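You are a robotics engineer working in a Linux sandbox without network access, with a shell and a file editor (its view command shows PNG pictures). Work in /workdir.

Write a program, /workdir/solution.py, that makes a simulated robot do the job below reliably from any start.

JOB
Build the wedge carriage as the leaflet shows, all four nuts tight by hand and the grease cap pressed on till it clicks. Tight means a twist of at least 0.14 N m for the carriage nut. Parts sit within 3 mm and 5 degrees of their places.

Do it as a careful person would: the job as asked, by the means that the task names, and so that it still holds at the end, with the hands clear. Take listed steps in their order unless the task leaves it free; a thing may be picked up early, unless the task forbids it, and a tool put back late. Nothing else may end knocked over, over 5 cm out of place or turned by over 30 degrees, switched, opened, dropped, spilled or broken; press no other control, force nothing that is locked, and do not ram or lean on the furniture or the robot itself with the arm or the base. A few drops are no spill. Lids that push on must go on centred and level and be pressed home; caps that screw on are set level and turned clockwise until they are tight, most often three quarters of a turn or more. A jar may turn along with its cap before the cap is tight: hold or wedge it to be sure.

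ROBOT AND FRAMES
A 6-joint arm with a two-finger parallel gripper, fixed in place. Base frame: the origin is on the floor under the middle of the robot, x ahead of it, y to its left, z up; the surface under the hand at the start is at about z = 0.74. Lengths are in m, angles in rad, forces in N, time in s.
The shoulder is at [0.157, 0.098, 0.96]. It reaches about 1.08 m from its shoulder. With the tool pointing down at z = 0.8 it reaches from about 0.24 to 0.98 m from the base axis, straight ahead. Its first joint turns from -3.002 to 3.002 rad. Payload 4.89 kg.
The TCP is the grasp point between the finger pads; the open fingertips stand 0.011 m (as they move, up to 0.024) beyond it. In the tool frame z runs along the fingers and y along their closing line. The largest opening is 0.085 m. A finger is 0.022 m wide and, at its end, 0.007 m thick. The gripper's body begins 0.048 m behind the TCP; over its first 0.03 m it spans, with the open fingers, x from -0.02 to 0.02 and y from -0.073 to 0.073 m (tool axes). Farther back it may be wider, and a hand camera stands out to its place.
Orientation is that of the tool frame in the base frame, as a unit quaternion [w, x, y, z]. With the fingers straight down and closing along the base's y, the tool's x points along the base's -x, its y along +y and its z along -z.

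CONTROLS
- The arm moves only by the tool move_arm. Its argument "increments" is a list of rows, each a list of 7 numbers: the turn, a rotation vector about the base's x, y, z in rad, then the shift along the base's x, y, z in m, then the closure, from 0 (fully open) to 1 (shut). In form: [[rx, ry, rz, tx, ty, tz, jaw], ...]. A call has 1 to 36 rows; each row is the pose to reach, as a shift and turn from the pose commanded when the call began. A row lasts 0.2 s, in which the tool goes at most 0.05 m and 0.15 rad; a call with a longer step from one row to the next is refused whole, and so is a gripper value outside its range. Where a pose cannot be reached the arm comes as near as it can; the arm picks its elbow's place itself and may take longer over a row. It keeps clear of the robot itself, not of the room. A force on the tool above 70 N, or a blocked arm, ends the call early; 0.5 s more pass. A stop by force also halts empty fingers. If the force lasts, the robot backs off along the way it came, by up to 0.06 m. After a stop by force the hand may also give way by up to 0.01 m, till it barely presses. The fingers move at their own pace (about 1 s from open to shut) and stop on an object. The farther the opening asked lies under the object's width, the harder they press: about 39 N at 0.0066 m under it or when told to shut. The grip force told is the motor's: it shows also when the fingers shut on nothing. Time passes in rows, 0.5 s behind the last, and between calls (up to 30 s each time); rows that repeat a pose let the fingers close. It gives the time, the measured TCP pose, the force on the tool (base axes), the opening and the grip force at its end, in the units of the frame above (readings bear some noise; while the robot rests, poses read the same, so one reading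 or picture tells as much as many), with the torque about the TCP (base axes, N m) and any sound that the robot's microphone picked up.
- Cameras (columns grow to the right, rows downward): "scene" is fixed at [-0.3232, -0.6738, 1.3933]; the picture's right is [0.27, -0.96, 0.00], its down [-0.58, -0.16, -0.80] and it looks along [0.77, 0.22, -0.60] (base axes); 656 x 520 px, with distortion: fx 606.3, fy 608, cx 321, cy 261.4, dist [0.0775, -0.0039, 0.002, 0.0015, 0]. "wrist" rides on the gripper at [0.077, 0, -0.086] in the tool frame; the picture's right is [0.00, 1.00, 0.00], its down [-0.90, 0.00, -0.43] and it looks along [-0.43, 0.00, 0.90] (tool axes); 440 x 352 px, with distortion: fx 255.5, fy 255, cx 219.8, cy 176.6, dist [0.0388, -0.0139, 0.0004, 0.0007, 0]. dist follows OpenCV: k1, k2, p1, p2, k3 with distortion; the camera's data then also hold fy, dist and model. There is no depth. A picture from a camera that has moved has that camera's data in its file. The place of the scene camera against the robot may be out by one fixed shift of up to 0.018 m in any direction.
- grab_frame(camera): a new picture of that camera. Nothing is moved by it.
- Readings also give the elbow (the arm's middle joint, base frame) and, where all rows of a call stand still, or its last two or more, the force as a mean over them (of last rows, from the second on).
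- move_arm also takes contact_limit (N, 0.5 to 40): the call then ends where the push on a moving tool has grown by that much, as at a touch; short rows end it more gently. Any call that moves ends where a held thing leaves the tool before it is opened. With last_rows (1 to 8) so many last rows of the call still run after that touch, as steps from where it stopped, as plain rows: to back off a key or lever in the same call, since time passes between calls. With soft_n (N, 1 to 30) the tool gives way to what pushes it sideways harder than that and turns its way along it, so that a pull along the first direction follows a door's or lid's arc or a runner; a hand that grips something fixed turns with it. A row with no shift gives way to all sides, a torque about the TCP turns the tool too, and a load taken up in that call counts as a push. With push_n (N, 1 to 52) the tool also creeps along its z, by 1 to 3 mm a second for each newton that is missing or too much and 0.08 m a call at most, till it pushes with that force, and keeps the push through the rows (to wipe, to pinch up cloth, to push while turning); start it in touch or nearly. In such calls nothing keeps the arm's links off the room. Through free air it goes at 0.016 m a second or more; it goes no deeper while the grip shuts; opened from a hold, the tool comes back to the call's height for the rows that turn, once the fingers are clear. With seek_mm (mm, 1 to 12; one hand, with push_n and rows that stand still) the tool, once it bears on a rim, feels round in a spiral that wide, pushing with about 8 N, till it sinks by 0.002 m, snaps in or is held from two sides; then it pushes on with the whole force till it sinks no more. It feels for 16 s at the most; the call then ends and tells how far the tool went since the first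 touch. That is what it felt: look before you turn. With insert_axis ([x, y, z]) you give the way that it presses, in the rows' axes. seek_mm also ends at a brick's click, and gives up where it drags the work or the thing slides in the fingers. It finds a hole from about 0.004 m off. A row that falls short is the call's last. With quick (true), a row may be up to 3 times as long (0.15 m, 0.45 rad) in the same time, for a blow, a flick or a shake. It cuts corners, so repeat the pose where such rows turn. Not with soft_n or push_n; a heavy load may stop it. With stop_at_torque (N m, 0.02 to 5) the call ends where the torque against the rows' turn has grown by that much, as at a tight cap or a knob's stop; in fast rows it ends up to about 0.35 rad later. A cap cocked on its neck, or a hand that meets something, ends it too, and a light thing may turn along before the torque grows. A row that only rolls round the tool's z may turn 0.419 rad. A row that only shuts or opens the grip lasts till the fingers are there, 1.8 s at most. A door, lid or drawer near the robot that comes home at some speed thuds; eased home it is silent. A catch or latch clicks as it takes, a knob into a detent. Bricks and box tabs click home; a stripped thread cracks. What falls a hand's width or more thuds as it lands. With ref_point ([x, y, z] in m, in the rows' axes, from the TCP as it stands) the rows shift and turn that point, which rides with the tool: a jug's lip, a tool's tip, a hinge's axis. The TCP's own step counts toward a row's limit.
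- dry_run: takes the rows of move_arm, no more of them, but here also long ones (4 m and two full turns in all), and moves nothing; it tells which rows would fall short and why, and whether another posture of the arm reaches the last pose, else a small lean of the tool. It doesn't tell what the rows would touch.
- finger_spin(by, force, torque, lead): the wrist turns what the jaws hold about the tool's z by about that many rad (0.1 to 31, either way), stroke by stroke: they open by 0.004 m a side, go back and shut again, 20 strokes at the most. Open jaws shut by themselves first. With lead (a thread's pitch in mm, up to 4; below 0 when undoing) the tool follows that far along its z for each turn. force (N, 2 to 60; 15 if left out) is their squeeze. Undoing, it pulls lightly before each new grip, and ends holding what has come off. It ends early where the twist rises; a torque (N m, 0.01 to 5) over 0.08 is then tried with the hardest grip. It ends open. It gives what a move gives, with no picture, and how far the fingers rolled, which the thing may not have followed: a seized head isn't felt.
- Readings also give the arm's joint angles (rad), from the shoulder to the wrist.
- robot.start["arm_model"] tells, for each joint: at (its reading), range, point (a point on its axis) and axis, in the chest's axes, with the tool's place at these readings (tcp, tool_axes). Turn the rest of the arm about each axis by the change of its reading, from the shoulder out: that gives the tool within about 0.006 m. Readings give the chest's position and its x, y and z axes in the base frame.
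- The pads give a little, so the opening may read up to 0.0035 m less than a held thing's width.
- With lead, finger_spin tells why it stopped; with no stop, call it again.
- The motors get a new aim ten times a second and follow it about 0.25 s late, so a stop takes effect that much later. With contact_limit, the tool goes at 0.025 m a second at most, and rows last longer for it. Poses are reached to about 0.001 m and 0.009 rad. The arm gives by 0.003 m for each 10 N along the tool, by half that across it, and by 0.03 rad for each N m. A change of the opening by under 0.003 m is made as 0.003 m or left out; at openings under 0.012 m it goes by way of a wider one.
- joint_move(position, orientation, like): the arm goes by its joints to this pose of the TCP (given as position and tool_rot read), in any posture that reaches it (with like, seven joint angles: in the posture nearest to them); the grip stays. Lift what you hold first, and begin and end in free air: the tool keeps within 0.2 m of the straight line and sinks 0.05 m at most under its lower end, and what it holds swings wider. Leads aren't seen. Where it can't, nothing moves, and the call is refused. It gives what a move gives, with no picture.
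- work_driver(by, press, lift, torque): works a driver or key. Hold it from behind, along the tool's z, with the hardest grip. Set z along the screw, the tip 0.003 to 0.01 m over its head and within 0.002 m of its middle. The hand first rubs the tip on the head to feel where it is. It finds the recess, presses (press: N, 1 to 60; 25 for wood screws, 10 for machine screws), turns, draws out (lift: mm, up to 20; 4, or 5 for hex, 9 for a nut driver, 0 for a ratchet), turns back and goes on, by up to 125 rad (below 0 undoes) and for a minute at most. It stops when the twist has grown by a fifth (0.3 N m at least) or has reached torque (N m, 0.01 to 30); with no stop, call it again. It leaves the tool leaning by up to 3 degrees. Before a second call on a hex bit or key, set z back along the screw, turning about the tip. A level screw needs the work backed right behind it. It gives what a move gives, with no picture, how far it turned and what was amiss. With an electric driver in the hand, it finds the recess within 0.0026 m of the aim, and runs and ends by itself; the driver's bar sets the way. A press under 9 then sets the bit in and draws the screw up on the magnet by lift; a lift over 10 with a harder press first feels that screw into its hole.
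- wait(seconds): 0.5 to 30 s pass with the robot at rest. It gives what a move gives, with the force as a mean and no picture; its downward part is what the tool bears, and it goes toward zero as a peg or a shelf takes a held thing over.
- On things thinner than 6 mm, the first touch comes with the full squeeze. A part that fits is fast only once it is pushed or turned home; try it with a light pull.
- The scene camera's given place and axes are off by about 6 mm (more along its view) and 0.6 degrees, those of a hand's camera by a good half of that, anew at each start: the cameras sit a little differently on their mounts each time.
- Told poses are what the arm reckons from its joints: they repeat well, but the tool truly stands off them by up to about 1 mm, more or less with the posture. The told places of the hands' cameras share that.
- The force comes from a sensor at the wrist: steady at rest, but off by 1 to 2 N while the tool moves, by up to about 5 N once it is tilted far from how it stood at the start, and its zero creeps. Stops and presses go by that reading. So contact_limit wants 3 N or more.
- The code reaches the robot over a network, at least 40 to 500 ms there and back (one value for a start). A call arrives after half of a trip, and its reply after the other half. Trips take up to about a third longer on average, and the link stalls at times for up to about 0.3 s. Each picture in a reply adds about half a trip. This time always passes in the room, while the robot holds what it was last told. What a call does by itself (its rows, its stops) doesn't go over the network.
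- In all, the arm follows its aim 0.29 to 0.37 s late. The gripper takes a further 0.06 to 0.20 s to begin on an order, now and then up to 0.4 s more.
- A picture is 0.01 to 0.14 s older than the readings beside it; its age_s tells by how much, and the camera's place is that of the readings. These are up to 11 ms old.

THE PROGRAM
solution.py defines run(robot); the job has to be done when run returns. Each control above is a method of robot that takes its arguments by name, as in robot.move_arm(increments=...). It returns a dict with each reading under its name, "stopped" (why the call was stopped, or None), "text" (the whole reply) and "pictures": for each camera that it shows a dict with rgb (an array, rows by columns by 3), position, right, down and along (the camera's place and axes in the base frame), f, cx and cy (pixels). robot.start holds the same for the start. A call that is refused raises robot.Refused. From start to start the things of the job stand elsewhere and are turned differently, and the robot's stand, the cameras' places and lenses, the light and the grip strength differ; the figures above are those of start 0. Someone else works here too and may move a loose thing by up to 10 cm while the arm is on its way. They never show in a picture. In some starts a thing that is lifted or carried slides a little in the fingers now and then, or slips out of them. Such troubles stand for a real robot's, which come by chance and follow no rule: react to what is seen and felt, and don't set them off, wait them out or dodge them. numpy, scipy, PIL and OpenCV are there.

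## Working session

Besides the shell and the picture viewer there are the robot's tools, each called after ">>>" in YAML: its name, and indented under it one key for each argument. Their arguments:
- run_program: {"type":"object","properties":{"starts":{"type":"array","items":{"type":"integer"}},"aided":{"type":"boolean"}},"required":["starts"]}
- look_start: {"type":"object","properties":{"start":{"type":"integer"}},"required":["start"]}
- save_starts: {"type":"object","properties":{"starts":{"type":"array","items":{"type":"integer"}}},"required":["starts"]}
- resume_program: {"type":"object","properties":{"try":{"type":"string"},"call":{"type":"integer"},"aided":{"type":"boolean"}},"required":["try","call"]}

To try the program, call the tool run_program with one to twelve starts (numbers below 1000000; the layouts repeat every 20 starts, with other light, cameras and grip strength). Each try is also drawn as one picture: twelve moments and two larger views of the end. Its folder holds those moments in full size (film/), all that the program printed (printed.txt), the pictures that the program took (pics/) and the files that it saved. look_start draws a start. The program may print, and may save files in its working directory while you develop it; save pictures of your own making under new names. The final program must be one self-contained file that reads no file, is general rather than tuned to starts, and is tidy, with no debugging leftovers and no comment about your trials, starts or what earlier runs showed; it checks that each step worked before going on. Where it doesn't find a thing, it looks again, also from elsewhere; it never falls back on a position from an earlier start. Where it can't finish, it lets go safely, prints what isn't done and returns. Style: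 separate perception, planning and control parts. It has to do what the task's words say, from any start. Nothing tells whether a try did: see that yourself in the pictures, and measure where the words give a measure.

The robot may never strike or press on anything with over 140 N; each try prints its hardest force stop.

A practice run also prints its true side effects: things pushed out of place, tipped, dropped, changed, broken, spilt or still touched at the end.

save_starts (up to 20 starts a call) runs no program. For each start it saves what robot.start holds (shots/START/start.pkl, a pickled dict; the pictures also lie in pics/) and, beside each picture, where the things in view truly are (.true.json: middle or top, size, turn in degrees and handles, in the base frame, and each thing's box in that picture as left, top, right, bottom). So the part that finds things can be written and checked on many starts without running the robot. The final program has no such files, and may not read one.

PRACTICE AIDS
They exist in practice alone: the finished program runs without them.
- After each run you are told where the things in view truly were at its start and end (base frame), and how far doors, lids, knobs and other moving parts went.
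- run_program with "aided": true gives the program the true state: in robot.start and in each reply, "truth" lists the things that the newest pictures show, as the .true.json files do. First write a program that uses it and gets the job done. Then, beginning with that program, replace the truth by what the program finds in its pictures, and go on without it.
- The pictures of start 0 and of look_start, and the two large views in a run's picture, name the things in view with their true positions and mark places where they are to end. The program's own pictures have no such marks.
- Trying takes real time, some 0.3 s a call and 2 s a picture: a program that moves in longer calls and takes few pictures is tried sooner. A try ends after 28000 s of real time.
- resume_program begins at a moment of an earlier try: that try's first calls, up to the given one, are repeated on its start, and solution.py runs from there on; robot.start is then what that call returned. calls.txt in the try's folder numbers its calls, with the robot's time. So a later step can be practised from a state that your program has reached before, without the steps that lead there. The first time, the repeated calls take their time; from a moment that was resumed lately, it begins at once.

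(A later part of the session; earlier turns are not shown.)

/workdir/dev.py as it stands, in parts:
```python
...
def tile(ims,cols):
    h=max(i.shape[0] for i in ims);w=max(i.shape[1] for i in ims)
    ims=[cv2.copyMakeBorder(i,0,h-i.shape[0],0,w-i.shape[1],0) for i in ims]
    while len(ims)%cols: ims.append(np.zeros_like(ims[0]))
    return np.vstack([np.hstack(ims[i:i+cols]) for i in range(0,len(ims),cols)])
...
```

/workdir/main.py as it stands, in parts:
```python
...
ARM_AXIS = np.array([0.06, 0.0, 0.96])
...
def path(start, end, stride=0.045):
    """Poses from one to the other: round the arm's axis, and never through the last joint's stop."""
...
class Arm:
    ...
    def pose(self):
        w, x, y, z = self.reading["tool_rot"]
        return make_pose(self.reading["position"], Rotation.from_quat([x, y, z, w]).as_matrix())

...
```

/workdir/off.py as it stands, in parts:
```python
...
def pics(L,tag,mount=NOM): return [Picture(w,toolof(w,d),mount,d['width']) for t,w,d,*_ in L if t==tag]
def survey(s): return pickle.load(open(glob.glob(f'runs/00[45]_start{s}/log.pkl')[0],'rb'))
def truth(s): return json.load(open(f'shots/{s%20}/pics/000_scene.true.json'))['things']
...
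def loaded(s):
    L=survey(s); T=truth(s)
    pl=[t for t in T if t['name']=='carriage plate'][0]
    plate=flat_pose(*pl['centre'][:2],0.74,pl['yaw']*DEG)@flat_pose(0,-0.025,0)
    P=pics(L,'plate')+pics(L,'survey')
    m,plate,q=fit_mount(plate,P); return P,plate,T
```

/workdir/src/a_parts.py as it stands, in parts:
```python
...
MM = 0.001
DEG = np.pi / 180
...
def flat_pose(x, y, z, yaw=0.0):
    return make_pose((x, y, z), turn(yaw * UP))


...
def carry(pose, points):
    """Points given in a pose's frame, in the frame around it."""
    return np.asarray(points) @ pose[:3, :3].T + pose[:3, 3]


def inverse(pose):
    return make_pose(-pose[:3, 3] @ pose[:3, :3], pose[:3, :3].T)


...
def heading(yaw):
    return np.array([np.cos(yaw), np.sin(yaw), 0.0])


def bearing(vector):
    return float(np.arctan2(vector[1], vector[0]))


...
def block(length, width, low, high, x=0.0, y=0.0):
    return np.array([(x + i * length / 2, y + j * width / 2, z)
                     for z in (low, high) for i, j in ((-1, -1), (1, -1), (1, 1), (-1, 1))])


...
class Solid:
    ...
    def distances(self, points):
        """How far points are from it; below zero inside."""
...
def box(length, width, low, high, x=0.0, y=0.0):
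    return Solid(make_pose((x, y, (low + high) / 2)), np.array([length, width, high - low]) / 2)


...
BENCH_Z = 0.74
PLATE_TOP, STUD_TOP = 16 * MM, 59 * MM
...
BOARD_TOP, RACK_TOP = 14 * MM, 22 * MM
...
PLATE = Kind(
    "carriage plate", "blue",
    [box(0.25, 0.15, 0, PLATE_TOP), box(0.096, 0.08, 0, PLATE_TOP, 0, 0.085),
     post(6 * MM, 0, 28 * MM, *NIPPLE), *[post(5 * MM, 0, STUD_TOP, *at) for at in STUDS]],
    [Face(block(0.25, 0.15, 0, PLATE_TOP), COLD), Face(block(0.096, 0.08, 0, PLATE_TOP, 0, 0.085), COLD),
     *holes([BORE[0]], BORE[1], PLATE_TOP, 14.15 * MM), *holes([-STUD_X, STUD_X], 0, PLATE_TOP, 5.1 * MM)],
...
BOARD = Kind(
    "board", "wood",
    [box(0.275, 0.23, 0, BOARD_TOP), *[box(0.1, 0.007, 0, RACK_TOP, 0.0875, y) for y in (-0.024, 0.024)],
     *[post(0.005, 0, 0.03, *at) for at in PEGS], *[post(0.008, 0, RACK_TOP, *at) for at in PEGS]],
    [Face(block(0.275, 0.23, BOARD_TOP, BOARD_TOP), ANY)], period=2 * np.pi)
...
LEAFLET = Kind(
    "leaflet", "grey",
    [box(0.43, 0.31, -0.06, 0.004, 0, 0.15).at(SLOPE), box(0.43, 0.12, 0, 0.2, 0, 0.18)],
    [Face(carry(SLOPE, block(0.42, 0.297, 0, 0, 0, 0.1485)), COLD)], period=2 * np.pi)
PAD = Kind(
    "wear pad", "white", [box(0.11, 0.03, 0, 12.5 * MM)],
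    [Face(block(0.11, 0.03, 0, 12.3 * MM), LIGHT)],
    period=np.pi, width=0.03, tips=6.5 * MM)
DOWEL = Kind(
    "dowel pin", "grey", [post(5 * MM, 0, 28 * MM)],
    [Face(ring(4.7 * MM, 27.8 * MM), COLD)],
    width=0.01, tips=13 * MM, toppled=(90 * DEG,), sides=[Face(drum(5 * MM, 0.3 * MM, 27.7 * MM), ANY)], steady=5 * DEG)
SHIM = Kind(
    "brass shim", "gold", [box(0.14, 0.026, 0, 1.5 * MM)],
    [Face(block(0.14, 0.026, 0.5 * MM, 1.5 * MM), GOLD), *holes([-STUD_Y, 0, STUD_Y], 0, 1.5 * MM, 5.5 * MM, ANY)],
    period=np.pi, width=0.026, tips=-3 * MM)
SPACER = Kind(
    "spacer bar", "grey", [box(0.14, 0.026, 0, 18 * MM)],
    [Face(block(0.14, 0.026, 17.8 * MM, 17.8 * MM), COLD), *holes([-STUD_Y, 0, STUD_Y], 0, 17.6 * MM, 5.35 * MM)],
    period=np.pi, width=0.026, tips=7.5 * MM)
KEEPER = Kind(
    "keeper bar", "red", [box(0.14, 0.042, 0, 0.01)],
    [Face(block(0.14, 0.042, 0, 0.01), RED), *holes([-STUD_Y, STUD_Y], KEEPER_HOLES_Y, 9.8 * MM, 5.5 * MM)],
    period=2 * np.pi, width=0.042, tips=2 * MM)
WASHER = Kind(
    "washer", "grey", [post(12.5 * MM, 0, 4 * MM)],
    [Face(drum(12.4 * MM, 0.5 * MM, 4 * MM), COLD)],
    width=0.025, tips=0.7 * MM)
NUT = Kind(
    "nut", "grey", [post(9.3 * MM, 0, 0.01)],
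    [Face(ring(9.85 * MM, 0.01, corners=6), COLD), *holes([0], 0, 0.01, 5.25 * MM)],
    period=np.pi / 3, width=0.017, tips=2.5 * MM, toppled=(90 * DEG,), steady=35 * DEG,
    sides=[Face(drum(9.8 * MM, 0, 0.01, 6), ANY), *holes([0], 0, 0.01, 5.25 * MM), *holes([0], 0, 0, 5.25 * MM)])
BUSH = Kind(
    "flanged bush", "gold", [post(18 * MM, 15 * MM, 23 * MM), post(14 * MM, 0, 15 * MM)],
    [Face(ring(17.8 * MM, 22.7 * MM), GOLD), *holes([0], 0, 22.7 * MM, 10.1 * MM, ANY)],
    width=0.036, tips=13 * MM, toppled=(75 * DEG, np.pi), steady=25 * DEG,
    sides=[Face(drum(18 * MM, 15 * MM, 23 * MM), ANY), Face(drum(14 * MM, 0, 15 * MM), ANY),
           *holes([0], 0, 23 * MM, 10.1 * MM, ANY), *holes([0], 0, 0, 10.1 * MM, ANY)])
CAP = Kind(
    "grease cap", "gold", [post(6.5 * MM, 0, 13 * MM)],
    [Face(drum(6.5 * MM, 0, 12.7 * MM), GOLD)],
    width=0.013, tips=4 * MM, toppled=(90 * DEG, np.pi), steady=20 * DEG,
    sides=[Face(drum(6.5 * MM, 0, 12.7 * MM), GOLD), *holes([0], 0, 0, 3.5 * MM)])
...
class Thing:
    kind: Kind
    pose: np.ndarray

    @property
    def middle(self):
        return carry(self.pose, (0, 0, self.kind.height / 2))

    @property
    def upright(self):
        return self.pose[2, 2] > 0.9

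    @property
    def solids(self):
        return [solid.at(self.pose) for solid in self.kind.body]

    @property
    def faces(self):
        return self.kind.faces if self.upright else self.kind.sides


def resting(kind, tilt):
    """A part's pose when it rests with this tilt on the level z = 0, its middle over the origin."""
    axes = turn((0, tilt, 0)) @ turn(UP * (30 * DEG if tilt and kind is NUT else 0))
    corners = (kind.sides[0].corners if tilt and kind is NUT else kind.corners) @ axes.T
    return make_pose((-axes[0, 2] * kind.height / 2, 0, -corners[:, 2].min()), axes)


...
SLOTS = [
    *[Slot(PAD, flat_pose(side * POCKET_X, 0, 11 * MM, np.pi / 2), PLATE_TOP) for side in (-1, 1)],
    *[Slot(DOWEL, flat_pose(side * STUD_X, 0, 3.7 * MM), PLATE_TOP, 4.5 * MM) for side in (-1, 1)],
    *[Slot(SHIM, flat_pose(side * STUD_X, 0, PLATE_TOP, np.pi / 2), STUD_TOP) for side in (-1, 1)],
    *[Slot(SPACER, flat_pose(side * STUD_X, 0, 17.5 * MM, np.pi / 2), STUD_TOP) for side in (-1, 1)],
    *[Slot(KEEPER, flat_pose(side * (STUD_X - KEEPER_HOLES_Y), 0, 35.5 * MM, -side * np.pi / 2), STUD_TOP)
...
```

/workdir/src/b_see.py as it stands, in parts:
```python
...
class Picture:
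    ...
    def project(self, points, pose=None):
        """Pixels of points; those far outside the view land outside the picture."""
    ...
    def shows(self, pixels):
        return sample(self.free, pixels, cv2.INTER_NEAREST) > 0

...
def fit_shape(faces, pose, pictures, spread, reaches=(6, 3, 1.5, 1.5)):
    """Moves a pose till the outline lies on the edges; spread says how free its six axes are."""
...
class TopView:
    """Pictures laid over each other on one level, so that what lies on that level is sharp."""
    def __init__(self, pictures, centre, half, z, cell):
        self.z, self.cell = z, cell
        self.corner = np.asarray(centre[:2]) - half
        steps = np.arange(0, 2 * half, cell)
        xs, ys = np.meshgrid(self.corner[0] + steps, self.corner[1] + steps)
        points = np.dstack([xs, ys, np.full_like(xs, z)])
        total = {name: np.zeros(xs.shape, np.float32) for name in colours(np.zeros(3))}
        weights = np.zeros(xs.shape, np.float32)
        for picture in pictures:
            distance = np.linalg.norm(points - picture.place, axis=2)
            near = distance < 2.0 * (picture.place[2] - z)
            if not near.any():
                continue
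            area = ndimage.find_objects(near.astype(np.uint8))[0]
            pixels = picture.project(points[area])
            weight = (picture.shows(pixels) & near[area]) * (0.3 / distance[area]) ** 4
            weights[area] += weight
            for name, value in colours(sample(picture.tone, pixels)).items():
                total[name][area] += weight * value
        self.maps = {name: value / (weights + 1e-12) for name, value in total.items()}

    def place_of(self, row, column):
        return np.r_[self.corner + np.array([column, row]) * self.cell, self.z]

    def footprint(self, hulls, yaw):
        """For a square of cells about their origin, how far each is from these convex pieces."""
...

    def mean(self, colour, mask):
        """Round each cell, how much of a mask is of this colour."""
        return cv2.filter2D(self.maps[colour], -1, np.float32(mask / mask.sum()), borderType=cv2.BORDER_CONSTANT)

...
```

```bash
cd /workdir && cat x1.py off.py dev.py tmp/t7.py tmp/v.py; cat build.sh
```

```text
from main import *
import pickle
np.set_printoptions(precision=4,suppress=True,linewidth=200)
class DArm(Arm):
    log=[]
    def look(s,tag=''):
        p=Arm.look(s); s.log.append((tag,p)); return p
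    def say(s,tag,goal=None):
        r=s.reading; e='' if goal is None else f"err {np.round((s.pose-goal)[:3,3]*1000,2)} {np.round(turn_of(s.pose[:3,:3]@goal[:3,:3].T)*1000,1)}"
        extra=[l for l in r['text'].split('\n') if not l.startswith(('time','position','tool_rot','contact_force','moment','width','finger_force','joint','elbow','chest','truth'))]
        print(tag,'p',r['position'],'F',r['contact_force'],'M',r['moment'],'w',r['width'],r['finger_force'],e,extra)
def calib(a,plate):
    c=carry(plate,(0,0.02,0.015)); b=bearing(c-ARM_AXIS); P=[]
    for h,dy,pitch,roll,side in ((0.17,0,0,0,0),(0.17,-1.4,0,0,0),(0.09,-1.4,0,0,0.06),(0.09,0,0,0,-0.06),(0.15,0,0,0.5,0),(0.15,0,0,-0.5,0),(0.15,0,0.45,0,0),(0.15,0,-0.3,0,0),(0.09,0,0,0,0.06),(0.09,1.4,0,0,-0.06),(0.17,1.4,0,0,0),(0.17,2.6,0,0,0)):
        y=b+dy; R=tool_axes(y,-heading(y+np.pi/2)*pitch+heading(y)*roll)
        a.go(make_pose(c-R[:,2]*h+side*heading(y+np.pi/2),R)); P.append(a.look('cal'))
    a.mount,plate,q=fit_mount(plate,P); print('mount',a.mount[:3,3],'plate',plate[:3,3],bearing(plate[:,0])/DEG,q)
    return plate
def nearest_yaw(a,yaw,period,place):
    b=bearing(np.asarray(place)-ARM_AXIS)-0.2
    return b+wrap(yaw-b,period)
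def pick(a,kind,pose,width,tipz,period=np.pi,yaw=None,squeeze=0.007):
    yaw=nearest_yaw(a,bearing(pose[:,0]),period,pose[:3,3]) if yaw is None else yaw
    top=pose[:3,3]+UP*kind.height
    a.go(make_pose(np.r_[a.pose[:2,3],0.87],a.pose[:3,:3]))
    a.opening=0.085; a.go(make_pose(np.r_[top[:2],0.87],tool_axes(yaw))); P=[a.look('pre')]
    a.go(make_pose(top+UP*0.04+0.04*heading(yaw),tool_axes(yaw))); P.append(a.look('pre'))
    a.go(make_pose(top+UP*0.04,tool_axes(yaw))); P.append(a.look('pre'))
    f=fit_shape(kind.faces,pose,P,(0.003,0.003,0.0005,0,0,0.1 if kind.period else 0)); pose=f.pose
    print(kind.name,pose[:3,3],round(f.match,2),round(f.worst,2))
    if kind.period: yaw=yaw+wrap(bearing(pose[:,0])-yaw,min(period,np.pi))
    g=make_pose(pose[:3,3]+UP*(tipz+finger_reach(width)),tool_axes(yaw))
    a.opening=width+0.012; a.go(shifted(g,UP*0.025))
    a.go(g,contact_limit=8); a.say('down',g)
    a.grip(width-squeeze); a.say('grip',g); held=inverse(a.pose)@pose; a.look('grip')
    a.go(shifted(g,UP*0.03),0.01); a.go(make_pose(np.r_[g[:2,3],0.87],g[:3,:3])); a.say('lifted')
    p=a.look('held').from_tool(); f=fit_shape(kind.faces,held,[p],(0.003,0.001,0.0005,0.01,0.03,0.01 if kind.period else 0))
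    print('in hand',(f.pose-held)[:3,3]*1000,turn_of(f.pose[:3,:3]@held[:3,:3].T)*1000,held[:3,3]*1000,round(f.match,2),round(f.seen,2))
    a.log[-1]=('held',p,kind,f.pose)
    held[1,3]=0
    return held
def place(a,kind,held,goal,period,above,limit=10):
    yaw=nearest_yaw(a,bearing(-(goal@inverse(held))[:,0]),period,goal[:3,3])
    g=make_pose((0,0,0),tool_axes(yaw)); g[:3,3]=goal[:3,3]-g[:3,:3]@held[:3,3]
    a.go(make_pose(np.r_[g[:2,3],0.87],g[:3,:3])); a.look('over')
    h=shifted(g,UP*above); a.go(h); a.say('hov',h); a.look('hov')
    a.go(shifted(g,-UP*0.004),0.003,contact_limit=limit); a.say('touch',g); look_held(a,kind,held,'touch')
    return g

def look_held(a,kind,held,tag):
    p=a.look(tag).from_tool(); f=fit_shape(kind.faces,held,[p],(0.003,0.001,0.002,0.01,0.05,0.01 if kind.period else 0))
    print('  in hand',np.round((f.pose-held)[:3,3]*1000,2),np.round(turn_of(f.pose[:3,:3]@held[:3,:3].T)*1000,1),round(f.match,2),round(f.seen,2))
    a.log[-1]=(tag,p,kind,f.pose)
def near(robot_reading,name,p):
    T=[t for t in robot_reading['truth'] if t['name']==name]
    return min(T,key=lambda t:apart(t['centre'],p))
import glob,pickle,json,time
from main import *
from dev import tile
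np.set_printoptions(precision=4,suppress=True,linewidth=200)
NOM=make_pose((0.077,0,-0.0855),np.array([[0,1,0],[-0.9026,0,-0.4304],[-0.4304,0,0.9026]]).T)
NOM[:3,:3]=Rotation.from_matrix(NOM[:3,:3]).as_matrix()
def toolof(w,d):
    Rc=Rotation.from_matrix(np.c_[w['right'],w['down'],w['along']]).as_matrix()
    return make_pose(d['position'],Rc@NOM[:3,:3].T)
def pics(L,tag,mount=NOM): return [Picture(w,toolof(w,d),mount,d['width']) for t,w,d,*_ in L if t==tag]
def survey(s): return pickle.load(open(glob.glob(f'runs/00[45]_start{s}/log.pkl')[0],'rb'))
def truth(s): return json.load(open(f'shots/{s%20}/pics/000_scene.true.json'))['things']
def show(p,items=(),s=2,dim=True):
    im=np.clip(p.rgb[:,:,::-1],0,255).astype(np.uint8).copy()
    if dim: im[p.free==0]=im[p.free==0]//2+np.array([60,0,60],np.uint8)
    im=cv2.resize(im,None,fx=s,fy=s,interpolation=cv2.INTER_CUBIC)
    for faces,pose in items:
        for u in outline_points(faces,pose,p)[1]: cv2.circle(im,tuple(np.round((u+0.5)*s-0.5).astype(int).tolist()),1 if s>2 else 0,(0,255,0),-1)
    return im
def loaded(s):
    L=survey(s); T=truth(s)
    pl=[t for t in T if t['name']=='carriage plate'][0]
    plate=flat_pose(*pl['centre'][:2],0.74,pl['yaw']*DEG)@flat_pose(0,-0.025,0)
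    P=pics(L,'plate')+pics(L,'survey')
    m,plate,q=fit_mount(plate,P); return P,plate,T
import numpy as np, cv2, pickle, json
from scipy.spatial.transform import Rotation as Rot
np.set_printoptions(precision=4,suppress=True,linewidth=200)
def loadpic(base):
    d=json.load(open(base+'.json')); d={k:(np.array(v) if isinstance(v,list) else v) for k,v in d.items()}
    d['rgb']=cv2.imread(base+'.png')[:,:,::-1].copy(); return d
def proj(w,P,dR=None,dp=None):
    Rc=np.c_[w['right'],w['down'],w['along']]; p=np.array(w['position'],float)
    if dp is not None: p=p+Rc@dp
    if dR is not None: Rc=Rc@Rot.from_rotvec(dR).as_matrix()
    c=(P-p)@Rc; x=c[...,0]/c[...,2]; y=c[...,1]/c[...,2]; k1,k2,p1,p2,k3=w['dist']; r2=x*x+y*y
    g=1+k1*r2+k2*r2*r2
    return np.stack([w['f']*(x*g+2*p1*x*y+p2*(r2+2*x*x))+w['cx'],w['fy']*(y*g+p1*(r2+2*y*y)+2*p2*x*y)+w['cy']],-1)
def ortho(w,c,yaw,hx,hy,res,grid=0.01,**kw):
    xs=np.arange(-hx,hx,res); ys=np.arange(hy,-hy,-res); X,Y=np.meshgrid(xs,ys)
    ex=np.array([np.cos(yaw),np.sin(yaw),0]); ey=np.array([-ex[1],ex[0],0])
    uv=proj(w,np.array(c)+X[...,None]*ex+Y[...,None]*ey,**kw).astype(np.float32)
    im=cv2.remap(np.ascontiguousarray(w['rgb'][:,:,::-1]),uv[...,0],uv[...,1],cv2.INTER_CUBIC)
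    if grid:
        for x in np.arange(-int(hx/grid),int(hx/grid)+1)*grid:
            for y in np.arange(-int(hy/grid),int(hy/grid)+1)*grid:
                cv2.circle(im,(int(round((x+hx)/res)),int(round((hy-y)/res))),1 if (x or y) else 3,(0,255,0),-1)
    return im
def tile(ims,cols):
    h=max(i.shape[0] for i in ims);w=max(i.shape[1] for i in ims)
    ims=[cv2.copyMakeBorder(i,0,h-i.shape[0],0,w-i.shape[1],0) for i in ims]
    while len(ims)%cols: ims.append(np.zeros_like(ims[0]))
    return np.vstack([np.hstack(ims[i:i+cols]) for i in range(0,len(ims),cols)])
def big(w,s=2): return cv2.resize(np.ascontiguousarray(w['rgb'][:,:,::-1]),None,fx=s,fy=s,interpolation=cv2.INTER_CUBIC)
import sys; sys.path.insert(0,'.')
from off import *
for s in map(int,sys.argv[1:]):
    P,plate,T=loaded(s); t=time.time()
    c=ARM_AXIS+0.55*heading(bearing(plate[:3,3]-ARM_AXIS))
    lay=Layout(); C=Sight(P[4:],c,0.7,0.004); pl=C.plate(); lay.plate=Thing(PLATE,plate); lay.leaflet=C.leaflet()
    print(s,'plate',None if pl is None else np.round(difference(pl.pose,plate)*1000),'leaflet',lay.leaflet and np.round(lay.leaflet.pose[:2,3],3),round(time.time()-t,1))
    S=Sight(P,c,0.68,0.0015)
    for k in (SHIM,KEEPER,SPACER,PAD,BUSH,WASHER,NUT,CAP,DOWEL):
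        t=time.time(); F=S.parts(k,lay)
        if k is SHIM: lay.board=S.board([f[1] for f in F[:2]]); print('  board',lay.board is not None)
        tr=[x['centre'] for x in T if k.name in x['name']]
        print('  ',k.name,round(time.time()-t,1),len(F),' '.join(f"{'*' if any(np.linalg.norm(th.middle-c)<0.004 for c in tr) else ''}{f.match:.2f}/{f.worst:.2f}/{f.points}" for w,th,f in F[:7]))
import sys; sys.path.insert(0,'.')
from off import *
import x1
L=pickle.load(open(sys.argv[1]+'/log.pkl','rb'))
tags=sys.argv[2].split(','); s=float(sys.argv[3]); cols=int(sys.argv[4])
ims=[]
for l in L:
    if l[0] in tags:
        im=show(l[1],[(l[2].faces,l[3])] if len(l)>2 else [],s,dim=False); cv2.putText(im,l[0],(5,20),0,0.7,(0,255,255),2); ims.append(im)
if len(sys.argv)>5: ims=eval('ims['+sys.argv[5]+']')
cv2.imwrite('tmp/a.png',tile(ims,cols))
#!/bin/bash
cd /workdir; cat src/[a-z]_*.py > main.py
```

View /workdir/start0/pics/000_scene.png

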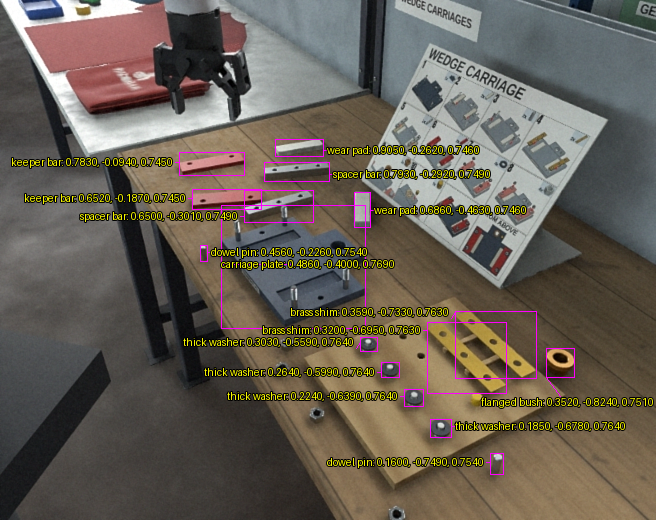

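```bash
cd /workdir && python -c "
import json
T=json.load(open('shots/8/pics/000_scene.true.json'))
print(T.keys())
for t in T['things']: print({k:v for k,v in t.items() if k!='box'})
"; ls runs; cat tmp/mos.py; ls tmp
```

```text
dict_keys(['time_s', 'things'])
{'name': 'carriage plate', 'centre': [0.519, -0.559, 0.769], 'size': [0.25, 0.2, 0.059], 'yaw': 121.0, 'tilt': 0, 'foot_top_z': [0.74, 0.799]}
{'name': 'wear pad', 'centre': [0.659, -0.451, 0.746], 'size': [0.03, 0.11, 0.013], 'yaw': -132.0, 'tilt': 0, 'foot_top_z': [0.74, 0.753]}
{'name': 'dowel pin', 'centre': [0.506, -0.767, 0.754], 'size': [0.01, 0.01, 0.028], 'yaw': 0.0, 'tilt': 0, 'foot_top_z': [0.74, 0.768]}
{'name': 'brass shim', 'centre': [0.32, -0.766, 0.763], 'size': [0.026, 0.14, 0.002], 'yaw': -45.0, 'tilt': 0, 'foot_top_z': [0.762, 0.763]}
{'name': 'spacer bar', 'centre': [0.433, -0.355, 0.749], 'size': [0.026, 0.14, 0.018], 'yaw': -65.0, 'tilt': 0, 'foot_top_z': [0.74, 0.758]}
{'name': 'keeper bar', 'centre': [0.825, -0.22, 0.745], 'size': [0.042, 0.14, 0.01], 'yaw': -147.0, 'tilt': 0, 'foot_top_z': [0.74, 0.75]}
{'name': 'thick washer', 'centre': [0.303, -0.63, 0.764], 'size': [0.025, 0.025, 0.004], 'yaw': -135.0, 'tilt': 0, 'foot_top_z': [0.762, 0.766]}
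{'name': 'thick washer', 'centre': [0.264, -0.67, 0.764], 'size': [0.025, 0.025, 0.004], 'yaw': -135.0, 'tilt': 0, 'foot_top_z': [0.762, 0.766]}
{'name': 'wear pad', 'centre': [0.877, -0.512, 0.746], 'size': [0.03, 0.11, 0.013], 'yaw': 127.0, 'tilt': 0, 'foot_top_z': [0.74, 0.753]}
{'name': 'dowel pin', 'centre': [0.175, -0.598, 0.754], 'size': [0.01, 0.01, 0.028], 'yaw': 145.0, 'tilt': 0, 'foot_top_z': [0.74, 0.768]}
{'name': 'brass shim', 'centre': [0.359, -0.804, 0.763], 'size': [0.026, 0.14, 0.002], 'yaw': -45.0, 'tilt': 0, 'foot_top_z': [0.762, 0.763]}
{'name': 'spacer bar', 'centre': [0.555, -0.331, 0.749], 'size': [0.026, 0.14, 0.018], 'yaw': -134.0, 'tilt': 0, 'foot_top_z': [0.74, 0.758]}
{'name': 'keeper bar', 'centre': [0.711, -0.236, 0.745], 'size': [0.042, 0.14, 0.01], 'yaw': -123.0, 'tilt': 0, 'foot_top_z': [0.74, 0.75]}
{'name': 'thick washer', 'centre': [0.224, -0.709, 0.764], 'size': [0.025, 0.025, 0.004], 'yaw': -135.0, 'tilt': 0, 'foot_top_z': [0.762, 0.766]}
{'name': 'thick washer', 'centre': [0.185, -0.749, 0.764], 'size': [0.025, 0.025, 0.004], 'yaw': -135.0, 'tilt': 0, 'foot_top_z': [0.762, 0.766]}
{'name': 'flanged bush', 'centre': [0.38, -0.631, 0.756], 'size': [0.036, 0.036, 0.023], 'yaw': 86.0, 'tilt': 75, 'foot_top_z': [0.732, 0.78]}
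002_start0
003_start0
004_start100
004_start101
004_start102
004_start103
004_start104
004_start105
004_start106
004_start107
004_start108
004_start109
005_start110
005_start111
005_start112
005_start113
005_start114
005_start115
005_start116
005_start117
005_start118
005_start119
006_start0
007_start0
008_start0
009_start0
010_start0
011_start0
012_start0
013_start0
014_start0
import sys,glob; sys.path.insert(0,'.')
from dev import *
def mosaic(L,res=0.0015):
    c=np.array([x for x in L[-1][3] if x['name']=='carriage plate'][0]['centre']); yaw=-np.pi/4 if c[1]<-0.2 else 0
    ex=np.array([np.sin(yaw),-np.cos(yaw),0]); ey=np.array([np.cos(yaw),np.sin(yaw),0])
    X,Y=np.meshgrid(np.arange(-0.65,0.65,res),np.arange(1.1,0.33,-res)); P=X[...,None]*ex+Y[...,None]*ey+[0,0,0.745]
    out=np.zeros(X.shape+(3,),np.uint8); best=np.full(X.shape,1e9)
    for tag,w,d,t in L:
        if tag!='survey': continue
        uv=proj(w,P).astype(np.float32); dd=P-w['position']; dep=dd@w['along']
        ok=(dep>0.6*np.linalg.norm(dd,axis=2))&(uv[...,0]>1)&(uv[...,0]<438)&(uv[...,1]>1)&((uv[...,1]<214)|((abs(uv[...,0]-220)<80)&(uv[...,1]<340)))
        cost=np.where(ok,np.linalg.norm(dd,axis=2),1e9); m=cost<best; best[m]=cost[m]
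        out[m]=cv2.remap(np.ascontiguousarray(w['rgb'][:,:,::-1]),uv[...,0],uv[...,1],cv2.INTER_LINEAR)[m]
    return out
if __name__=='__main__':
    ims=[]
    for s in sys.argv[1:]:
        im=mosaic(pickle.load(open(glob.glob(f'runs/00[45]_start{s}/log.pkl')[0],'rb'))); cv2.putText(im,s,(5,20),0,0.7,(0,255,255),2); ims.append(im)
    cv2.imwrite('tmp/a.png',tile(ims,2))
a.png
b.png
c.png
cal.pkl
col.py
m0.png
m1.png
m2.png
m2.py
mos.py
mount0.pkl
par.pkl
t1.py
t2.py
t3.py
t4.py
t5.py
t6.py
t7.py
tr.py
v.py
```

```bash
cd /workdir && python tmp/mos.py 108 110 113 114
```

```text
/workdir/tmp/mos.py:10: RuntimeWarning: overflow encountered in cast
  uv=proj(w,P).astype(np.float32); dd=P-w['position']; dep=dd@w['along']
```

View /workdir/tmp/a.png

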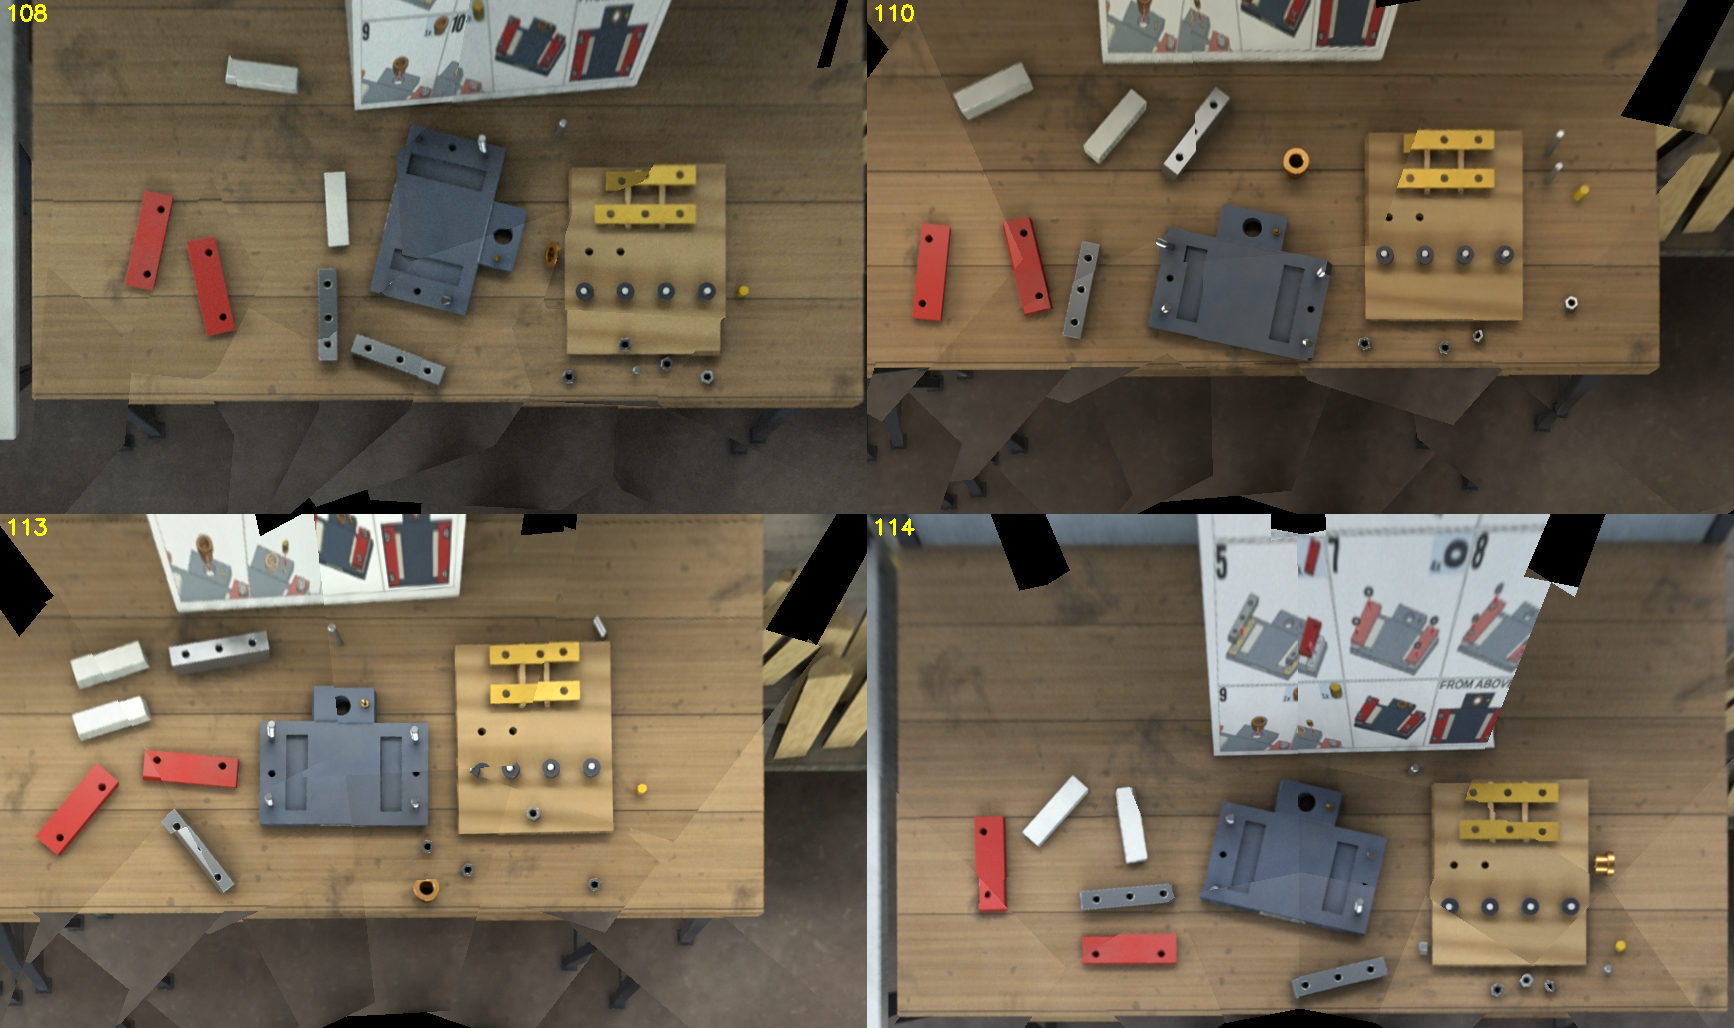

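```bash
cd /workdir && python - <<'E'
import re
s=open('src/b_see.py').read()
a=s.index('    def mean(self, colour, mask):')
s=s[:a]+'''    def mean(self, colour, mask, against=None):
        """Round each cell, how much of a mask is of this colour, less that of another mask."""
        kernel = mask / mask.sum() - (0 if against is None else against / against.sum())
        return cv2.filter2D(self.maps[colour], -1, np.float32(kernel), borderType=cv2.BORDER_CONSTANT)

    def peaks(self, scores, yaws, least, distance, most):
        """(score, place, yaw) where the best of several yaws' scores peaks, best first and no two close."""
        score, which, found = np.max(scores, 0), np.argmax(scores, 0), []
        while score.max() > least and len(found) < most:
            row, column = np.unravel_index(score.argmax(), score.shape)
            found.append((score[row, column], self.place_of(row, column), yaws[which[row, column]]))
            cv2.circle(score, (int(column), int(row)), int(distance / self.cell), -1, -1)
        return found

    def contrast(self, hulls, colour, yaw):
        """Round each cell, how much more a footprint is of this colour than what surrounds it."""
        away = self.footprint(hulls, yaw)
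        return self.mean(colour, away == 0, (away > 0.003) & (away < 0.011))
'''
s=s.replace('''        self.maps = {name: value / (weights + 1e-12) for name, value in total.items()}
''','''        self.maps = {name: value / (weights + 1e-12) for name, value in total.items()}
        self.points = points
''')
open('src/b_see.py','w').write(s)
E
cat > src/c_find.py <<'E'


# ---- finding things -------------------------------------------------------------------

class Layout:
    """What is known of the bench."""

    def __init__(self):
        self.plate = self.board = self.leaflet = None
        self.loose = []
        self.filled = []
        self.bench = None       # a top view that tells where the bench is

    @property
    def fixtures(self):
        fitted = [Thing(slot.kind, self.plate.pose @ slot.pose) for slot in self.filled]
        return [thing for thing in (self.plate, self.board, self.leaflet) if thing] + fitted

    def solids(self, without=None):
        things = [thing for thing in self.fixtures + self.loose if thing is not without]
        return [box(4, 4, BENCH_Z - 0.2, BENCH_Z)] + [solid for thing in things for solid in thing.solids]

    def wanted(self, kind):
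        return sum(slot.kind is kind and slot not in self.filled for slot in SLOTS)

    def bears(self, places, level):
        """Whether a part can rest on this level at these places."""
        points = np.concatenate([places[..., :2], np.full_like(places[..., :1], BENCH_Z + 5 * MM)], -1)

        def over(thing, margin):
            if thing is None:
                return np.zeros(points.shape[:-1], bool)
            return np.min([solid.distances(points) for solid in thing.solids[:2]], 0) < margin

        if level == RACK_TOP:
            return over(self.board, 0) | (self.board is None)
        if level == BOARD_TOP:
            return over(self.board, 0.002) | over(self.plate, 0.002)
        return ~(over(self.board, -0.004) | over(self.plate, -0.004) | over(self.leaflet, 0.003))


def overlaps(thing, others):
    return any(solid.distances(a.middle) < 1.5 * MM
               for other in others for a, b in ((thing, other), (other, thing)) for solid in b.solids)


class Sight:
    """Some pictures of an area of the bench, and what can be found in them."""

    def __init__(self, pictures, centre, half, cell):
        self.pictures, self.centre, self.half, self.cell = pictures, centre, half, cell
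        self._views = {}

    def view(self, height, coarse=1):
        cell = self.cell * coarse
        key = round(height / (4 * cell)), coarse
        if key not in self._views:
            self._views[key] = TopView(self.pictures, self.centre, self.half, BENCH_Z + key[0] * 4 * cell, cell)
        return self._views[key]

    def nearest(self, place, count):
        """The pictures that show a place best."""
        showing = [p for p in self.pictures if p.shows(p.project([place]))[0]]
        return sorted(showing, key=lambda p: np.linalg.norm(p.place - place))[:count]

    def plate(self):
        view, yaws = self.view(PLATE_TOP, 3), np.arange(0, 360, 6) * DEG
        scores = [view.contrast([face.corners for face in PLATE.faces[:2]], "blue", yaw) for yaw in yaws]
        for _, place, yaw in view.peaks(scores, yaws, 0.3, 0.1, 4):
            for picture in self.nearest(place, 3):
                fit = fit_shape(PLATE.faces, flat_pose(*place[:2], BENCH_Z, yaw), [picture],
                                (0.02, 0.02, 0.005, 0.01, 0.01, 0.1), (14, 9, 5, 3, 2))
                if fit.match > 0.6 and fit.seen > 0.5:
                    return Thing(PLATE, flat_pose(*fit.pose[:2, 3], BENCH_Z, bearing(fit.pose[:, 0])))
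        return None

    def leaflet(self):
        """Told by its foot: a strip of paper with wood before it and at both ends."""
        view, yaws = self.view(0, 3), np.arange(0, 360, 4) * DEG
        strips = ([block(0.41, 0.012, 0, 0, 0, 0.01)], [block(0.41, 0.01, 0, 0, 0, -0.009)],
                  [block(0.02, 0.02, 0, 0, x, 0.0) for x in (-0.235, 0.235)])
        scores = []
        for yaw in yaws:
            paper, before, ends = [view.footprint(strip, yaw) == 0 for strip in strips]
            scores.append(view.mean("white", paper) * view.mean("wood", before) * view.mean("wood", ends))
        fits = [fit_shape(LEAFLET.faces, flat_pose(*place[:2], BENCH_Z, yaw), self.nearest(place, 6),
                          (0.02, 0.02, 0, 0, 0, 0.1), (16, 10, 6, 3, 2))
                for _, place, yaw in view.peaks(scores, yaws, 0.1, 0.03, 5) if self.nearest(place, 1)]
        fits = [fit for fit in fits if fit.match > 0.5]
        return Thing(LEAFLET, max(fits, key=lambda fit: fit.match).pose) if fits else None

    def board(self, shims):
        """Told by a shim on its rack."""
        poses = [shim.pose @ inverse(flat_pose(*rack, RACK_TOP, yaw))
                 for shim in shims for rack in RACKS for yaw in (-np.pi / 2, np.pi / 2)]
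        fits = [fit_shape(BOARD.faces, pose, self.nearest(pose[:3, 3], 6), (0.003, 0.003, 0.001, 0, 0, 0.02),
                          (3, 2, 1.5)) for pose in poses if self.nearest(pose[:3, 3], 1)]
        best = max(fits, key=lambda fit: fit.match, default=None)
        return Thing(BOARD, best.pose) if best and best.match > 0.6 else None

    def parts(self, kind, layout, others, tilts):
        """Whatever looks like a part of this kind that rests with one of these tilts, the likest first."""
        found = []
        for tilt in tilts:
            rest = resting(kind, tilt)
            hulls = [carry(rest, solid.corners) for solid in kind.body]
            lying = abs(rest[2, 2]) < 0.9
            yaws = np.arange(0, 180, 6 if kind.is_bar else 15) * DEG if kind.is_bar or lying else [0.0]
            height = np.vstack(hulls)[:, 2].max() * (0.7 if lying else 1)
            for level in [0.0, BOARD_TOP] + [RACK_TOP] * (kind in (SHIM, WASHER)):
                view = self.view(level + height, 2 if kind.is_bar else 1)
                allowed = layout.bears(view.points, level)
                scores = [view.contrast(hulls, kind.colour, yaw) * allowed for yaw in yaws]
                for score, place, yaw in view.peaks(scores, yaws, 0.15, kind.width, 16):
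                    ground = flat_pose(*place[:2], BENCH_Z + level, yaw)
                    if not overlaps(Thing(kind, ground @ rest), others) and len(self.nearest(place, 2)) == 2:
                        found.append(self._fitted(kind, ground, rest, self.nearest(place, 4), score))
        kept = []
        for thing in sorted(found, key=lambda thing: -thing.worth):
            if not overlaps(thing, others + kept):
                kept.append(thing)
        return kept

    @staticmethod
    def _fitted(kind, ground, rest, pictures, score):
        lying = abs(rest[2, 2]) < 0.9
        turns = (0, np.pi) if kind is KEEPER or lying and kind in (BUSH, CAP) else (0, np.pi / 6) if kind is NUT else (0,)
        spread = (0.003, 0.003, 0.0007, 0, 0, 0.2 if kind.period or lying else 0)
        reaches = (6, 3, 1.5, 1.5) if kind.is_bar or lying else (3, 2, 1.5)
        fit = max((fit_shape(Thing(kind, rest).faces, ground @ flat_pose(0, 0, 0, extra) @ rest, pictures, spread, reaches)
                   for extra in turns), key=lambda fit: fit.match + fit.worst)
        thing = Thing(kind, fit.pose, fit.match)
        thing.info = (score, fit)
        return thing
E
python - <<'E'
s=open('/workdir/src/a_parts.py').read()
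s=s.replace('''    kind: Kind
    pose: np.ndarray

    @property
    def middle''','''    kind: Kind
    pose: np.ndarray
    worth: float = 1.0      # how much it looks like its kind

    @property
    def middle''')
open('/workdir/src/a_parts.py','w').write(s)
E
./build.sh
cat > tmp/t7.py <<'E'
import sys; sys.path.insert(0,'.')
from off import *
cv2.setNumThreads(1)
for s in map(int,sys.argv[1:]):
    P,plate,T=loaded(s); t0=t=time.time()
    c=ARM_AXIS+0.55*heading(bearing(plate[:3,3]-ARM_AXIS))
    lay=Layout(); S=Sight(P,c,0.68,0.0015); lay.plate=Thing(PLATE,plate); lay.leaflet=S.leaflet()
    out=[f"{s} leaflet {lay.leaflet is not None} {time.time()-t:.1f}"]
    for k in (SHIM,KEEPER,PAD,SPACER,WASHER,BUSH,NUT,CAP,DOWEL):
        t=time.time(); F=S.parts(k,lay,lay.fixtures[:1]+lay.loose,(0.0,)+k.toppled[:1])
        if k is SHIM: lay.board=S.board(F[:2]); out.append(f'  board {lay.board is not None}')
        tr=[x['centre'] for x in T if k.name in x['name']]
        n=lay.wanted(k); lay.loose+=F[:n]
        out.append(f"   {k.name[:6]} {time.time()-t:.1f} "+' '.join(f"{'|' if i==n else ''}{'*' if any(np.linalg.norm(th.middle-c)<0.005 for c in tr) else ''}{'' if th.upright else 'L'}{th.info[0]*100:.0f}/{th.info[1].match*100:.0f}/{th.info[1].worst*100:.0f}/{th.info[1].points}" for i,th in enumerate(F[:n+2])))
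    print('\n'.join(out),flush=True)
E
export OMP_NUM_THREADS=1 OPENBLAS_NUM_THREADS=1; (python tmp/t7.py 100 106 108 > tmp/o1.txt 2>&1 &  python tmp/t7.py 113 114 110 > tmp/o2.txt 2>&1; wait); cat tmp/o1.txt tmp/o2.txt
```

```text
100 leaflet True 1.6
  board True
   brass  3.4 *87/75/67/411 *87/69/57/435 |66/34/11/410 69/33/28/410
   keeper 1.5 *93/93/91/456 *86/83/75/434 |40/49/4/192 43/46/12/194
   wear p 1.2 *93/99/99/329 *92/87/87/299 |64/51/51/309 55/39/39/353
   spacer 2.1 *83/96/79/506 *87/96/72/515 |32/25/2/493 33/22/0/613
   washer 5.3 *91/98/98/92 *90/97/97/93 *88/95/95/91 *89/92/92/80 |84/70/70/93 85/70/70/79
   flange 5.4 L51/50/47/76 |L57/47/42/197 L55/46/43/164
   nut 5.2 85/94/84/79 88/93/92/83 86/90/85/120 83/90/79/117 |L64/48/47/31 L68/31/30/42
   grease 3.2 89/81/81/59 |L53/45/45/84 L31/44/44/25
   dowel  4.1 *92/100/100/48 *77/94/94/50 |L49/50/50/102 65/38/38/24
106 leaflet True 1.3
  board True
   brass  2.3 *37/63/28/215 23/61/17/215 |25/41/30/158 20/40/30/165
   keeper 1.8 *85/99/99/519 *87/90/88/528 |24/27/24/447 51/26/0/504
   wear p 1.2 *91/94/94/370 *93/93/93/340 |40/43/43/338 44/34/34/240
   spacer 1.7 *76/94/92/532 *83/94/83/542 |35/35/29/397 45/34/28/270
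   washer 4.3 *90/89/89/63 *90/88/88/64 *93/83/83/52 *91/81/81/67 |86/76/76/59 86/71/71/62
   flange 4.5 L29/67/60/112 |*43/66/52/223 L30/62/60/61
   nut 4.6 91/97/94/72 79/97/94/115 85/86/84/109 L92/68/44/108 |L50/57/33/35 L41/49/44/82
   grease 2.9 86/94/94/52 |27/61/61/36 L41/57/57/28
   dowel  4.0 76/100/100/36 *91/96/96/48 |*74/83/83/24 L56/76/76/25
108 leaflet True 1.4
  board True
   brass  3.0 *85/87/83/389 *85/77/67/408 |61/40/32/388 47/40/27/364
   keeper 1.5 *88/97/94/499 *85/84/82/461 |46/45/19/251 51/44/14/284
   wear p 1.1 *92/97/97/342 *90/94/94/267 |43/41/41/273 50/39/39/83
   spacer 1.8 *88/97/84/412 *80/97/86/510 |32/24/4/471 40/24/6/647
   washer 4.7 *91/98/98/103 *91/97/97/90 *92/88/88/99 *90/86/86/71 |91/81/81/86 90/81/81/90
   flange 5.1 *L58/79/61/216 |L64/62/61/122 L60/55/45/140
   nut 5.0 80/92/92/125 79/90/90/112 85/89/80/114 79/84/79/125 |L65/51/39/47 L61/49/38/49
   grease 2.5 79/97/97/61 |32/35/35/48 L43/31/26/51
   dowel  3.8 *92/100/100/48 *76/96/96/48 |L64/81/81/21 76/67/67/24
113 leaflet True 1.5
  board True
   brass  3.2 *80/74/65/445 *90/72/60/314 |68/40/35/381 62/34/23/449
   keeper 1.6 *91/100/100/460 *87/89/87/459 |67/67/42/135 21/22/0/432
   wear p 1.2 *89/98/98/232 *87/97/97/211 |56/72/72/340 42/43/43/134
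   spacer 2.0 *69/100/98/494 *73/97/92/536 |33/26/22/572 56/23/0/231
   washer 4.9 *90/100/100/96 *92/96/96/83 *91/92/92/107 *93/91/91/100 |88/74/74/98 89/69/69/87
   flange 5.1 *64/81/71/166 |L56/52/36/110 L45/49/36/213
   nut 5.0 76/97/95/133 76/97/94/119 78/95/94/129 78/94/94/106 |L88/53/42/85 L48/51/50/89
   grease 2.9 85/90/90/68 |41/50/50/42 L45/46/43/89
   dowel  4.2 *85/94/94/51 *L95/70/70/54 |L62/52/52/31 L47/52/52/97
114 leaflet True 1.4
  board True
   brass  3.1 *93/93/86/423 *93/87/82/503 |39/38/5/456 37/35/4/478
   keeper 1.7 *96/97/67/484 *92/92/91/514 |27/29/0/399 27/28/0/479
   wear p 1.2 94/98/98/332 *90/96/96/253 |47/46/46/335 50/45/45/247
   spacer 1.9 *83/82/64/519 *81/79/69/559 |56/25/0/173 35/22/6/555
   washer 4.3 *89/99/99/78 *88/97/97/102 *90/96/96/99 *88/92/92/97 |72/56/56/93 80/51/51/75
   flange 5.1 L68/60/47/167 |L50/54/45/189 L20/49/41/209
   nut 4.5 89/84/82/58 82/83/81/94 87/77/73/57 L75/69/42/127 |L57/47/33/126 L65/44/22/126
   grease 3.7 95/98/98/47 |L58/48/48/64 L57/46/46/67
   dowel  3.5 *91/94/94/48 *86/82/82/49 |L66/67/67/27 58/54/54/24
110 leaflet True 1.3
  board True
   brass  2.8 *87/74/64/426 *84/58/41/398 |67/36/25/407 26/34/21/207
   keeper 1.6 *91/91/89/497 *89/89/87/433 |58/43/8/263 27/34/15/462
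   wear p 1.2 *90/99/99/258 *83/96/96/189 |67/52/52/303 51/49/49/118
   spacer 1.9 *83/99/95/536 *86/99/92/505 |52/33/0/159 32/27/12/504
   washer 4.6 *92/92/92/91 *90/89/89/102 *92/89/89/96 *93/84/84/88 |86/73/73/88 91/72/72/85
   flange 5.0 L54/57/41/207 |L69/57/45/79 L70/54/50/84
   nut 4.8 79/98/97/123 80/97/96/117 80/91/89/87 84/89/85/114 |L73/55/53/40 L73/54/39/116
   grease 3.7 81/83/83/36 |L55/78/78/27 L55/62/62/26
   dowel  3.8 *90/100/100/36 *90/94/94/36 |L69/79/79/19 L57/69/69/29
```

```bash
cd /workdir && cat > tmp/t8.py <<'E'
import sys; sys.path.insert(0,'.')
from off import *
import os
def cached(s):
    f=f'tmp/mp{s}.pkl'
    L=survey(s); T=truth(s)
    if not os.path.exists(f):
        P,plate,T=loaded(s); pickle.dump((inverse(P[0].tool)@P[0].pose,plate),open(f,'wb')); return P,plate,T
    m,plate=pickle.load(open(f,'rb')); return pics(L,'plate',m)+pics(L,'survey',m),plate,T
if __name__=='__main__':
    ims=[]
    for s in map(int,sys.argv[2:]):
        P,plate,T=cached(s); S=Sight(P,(0,0),1,1)
        b=[t for t in T if sys.argv[1] in t['name']]
        if not b: continue
        c=np.array(b[0]['centre'])
        for p in S.nearest(c,4):
            u=p.project([c])[0]; im=cv2.getRectSubPix(np.clip(p.rgb[:,:,::-1],0,255).astype(np.uint8),(50,50),tuple(u.tolist()))
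            im=cv2.resize(im,None,fx=3,fy=3,interpolation=cv2.INTER_CUBIC); cv2.putText(im,str(s),(2,12),0,0.4,(0,255,255)); ims.append(im)
    cv2.imwrite('tmp/a.png',tile(ims,12))
E
python tmp/t8.py bush $(seq 100 119)
```

```text
(no output)
```

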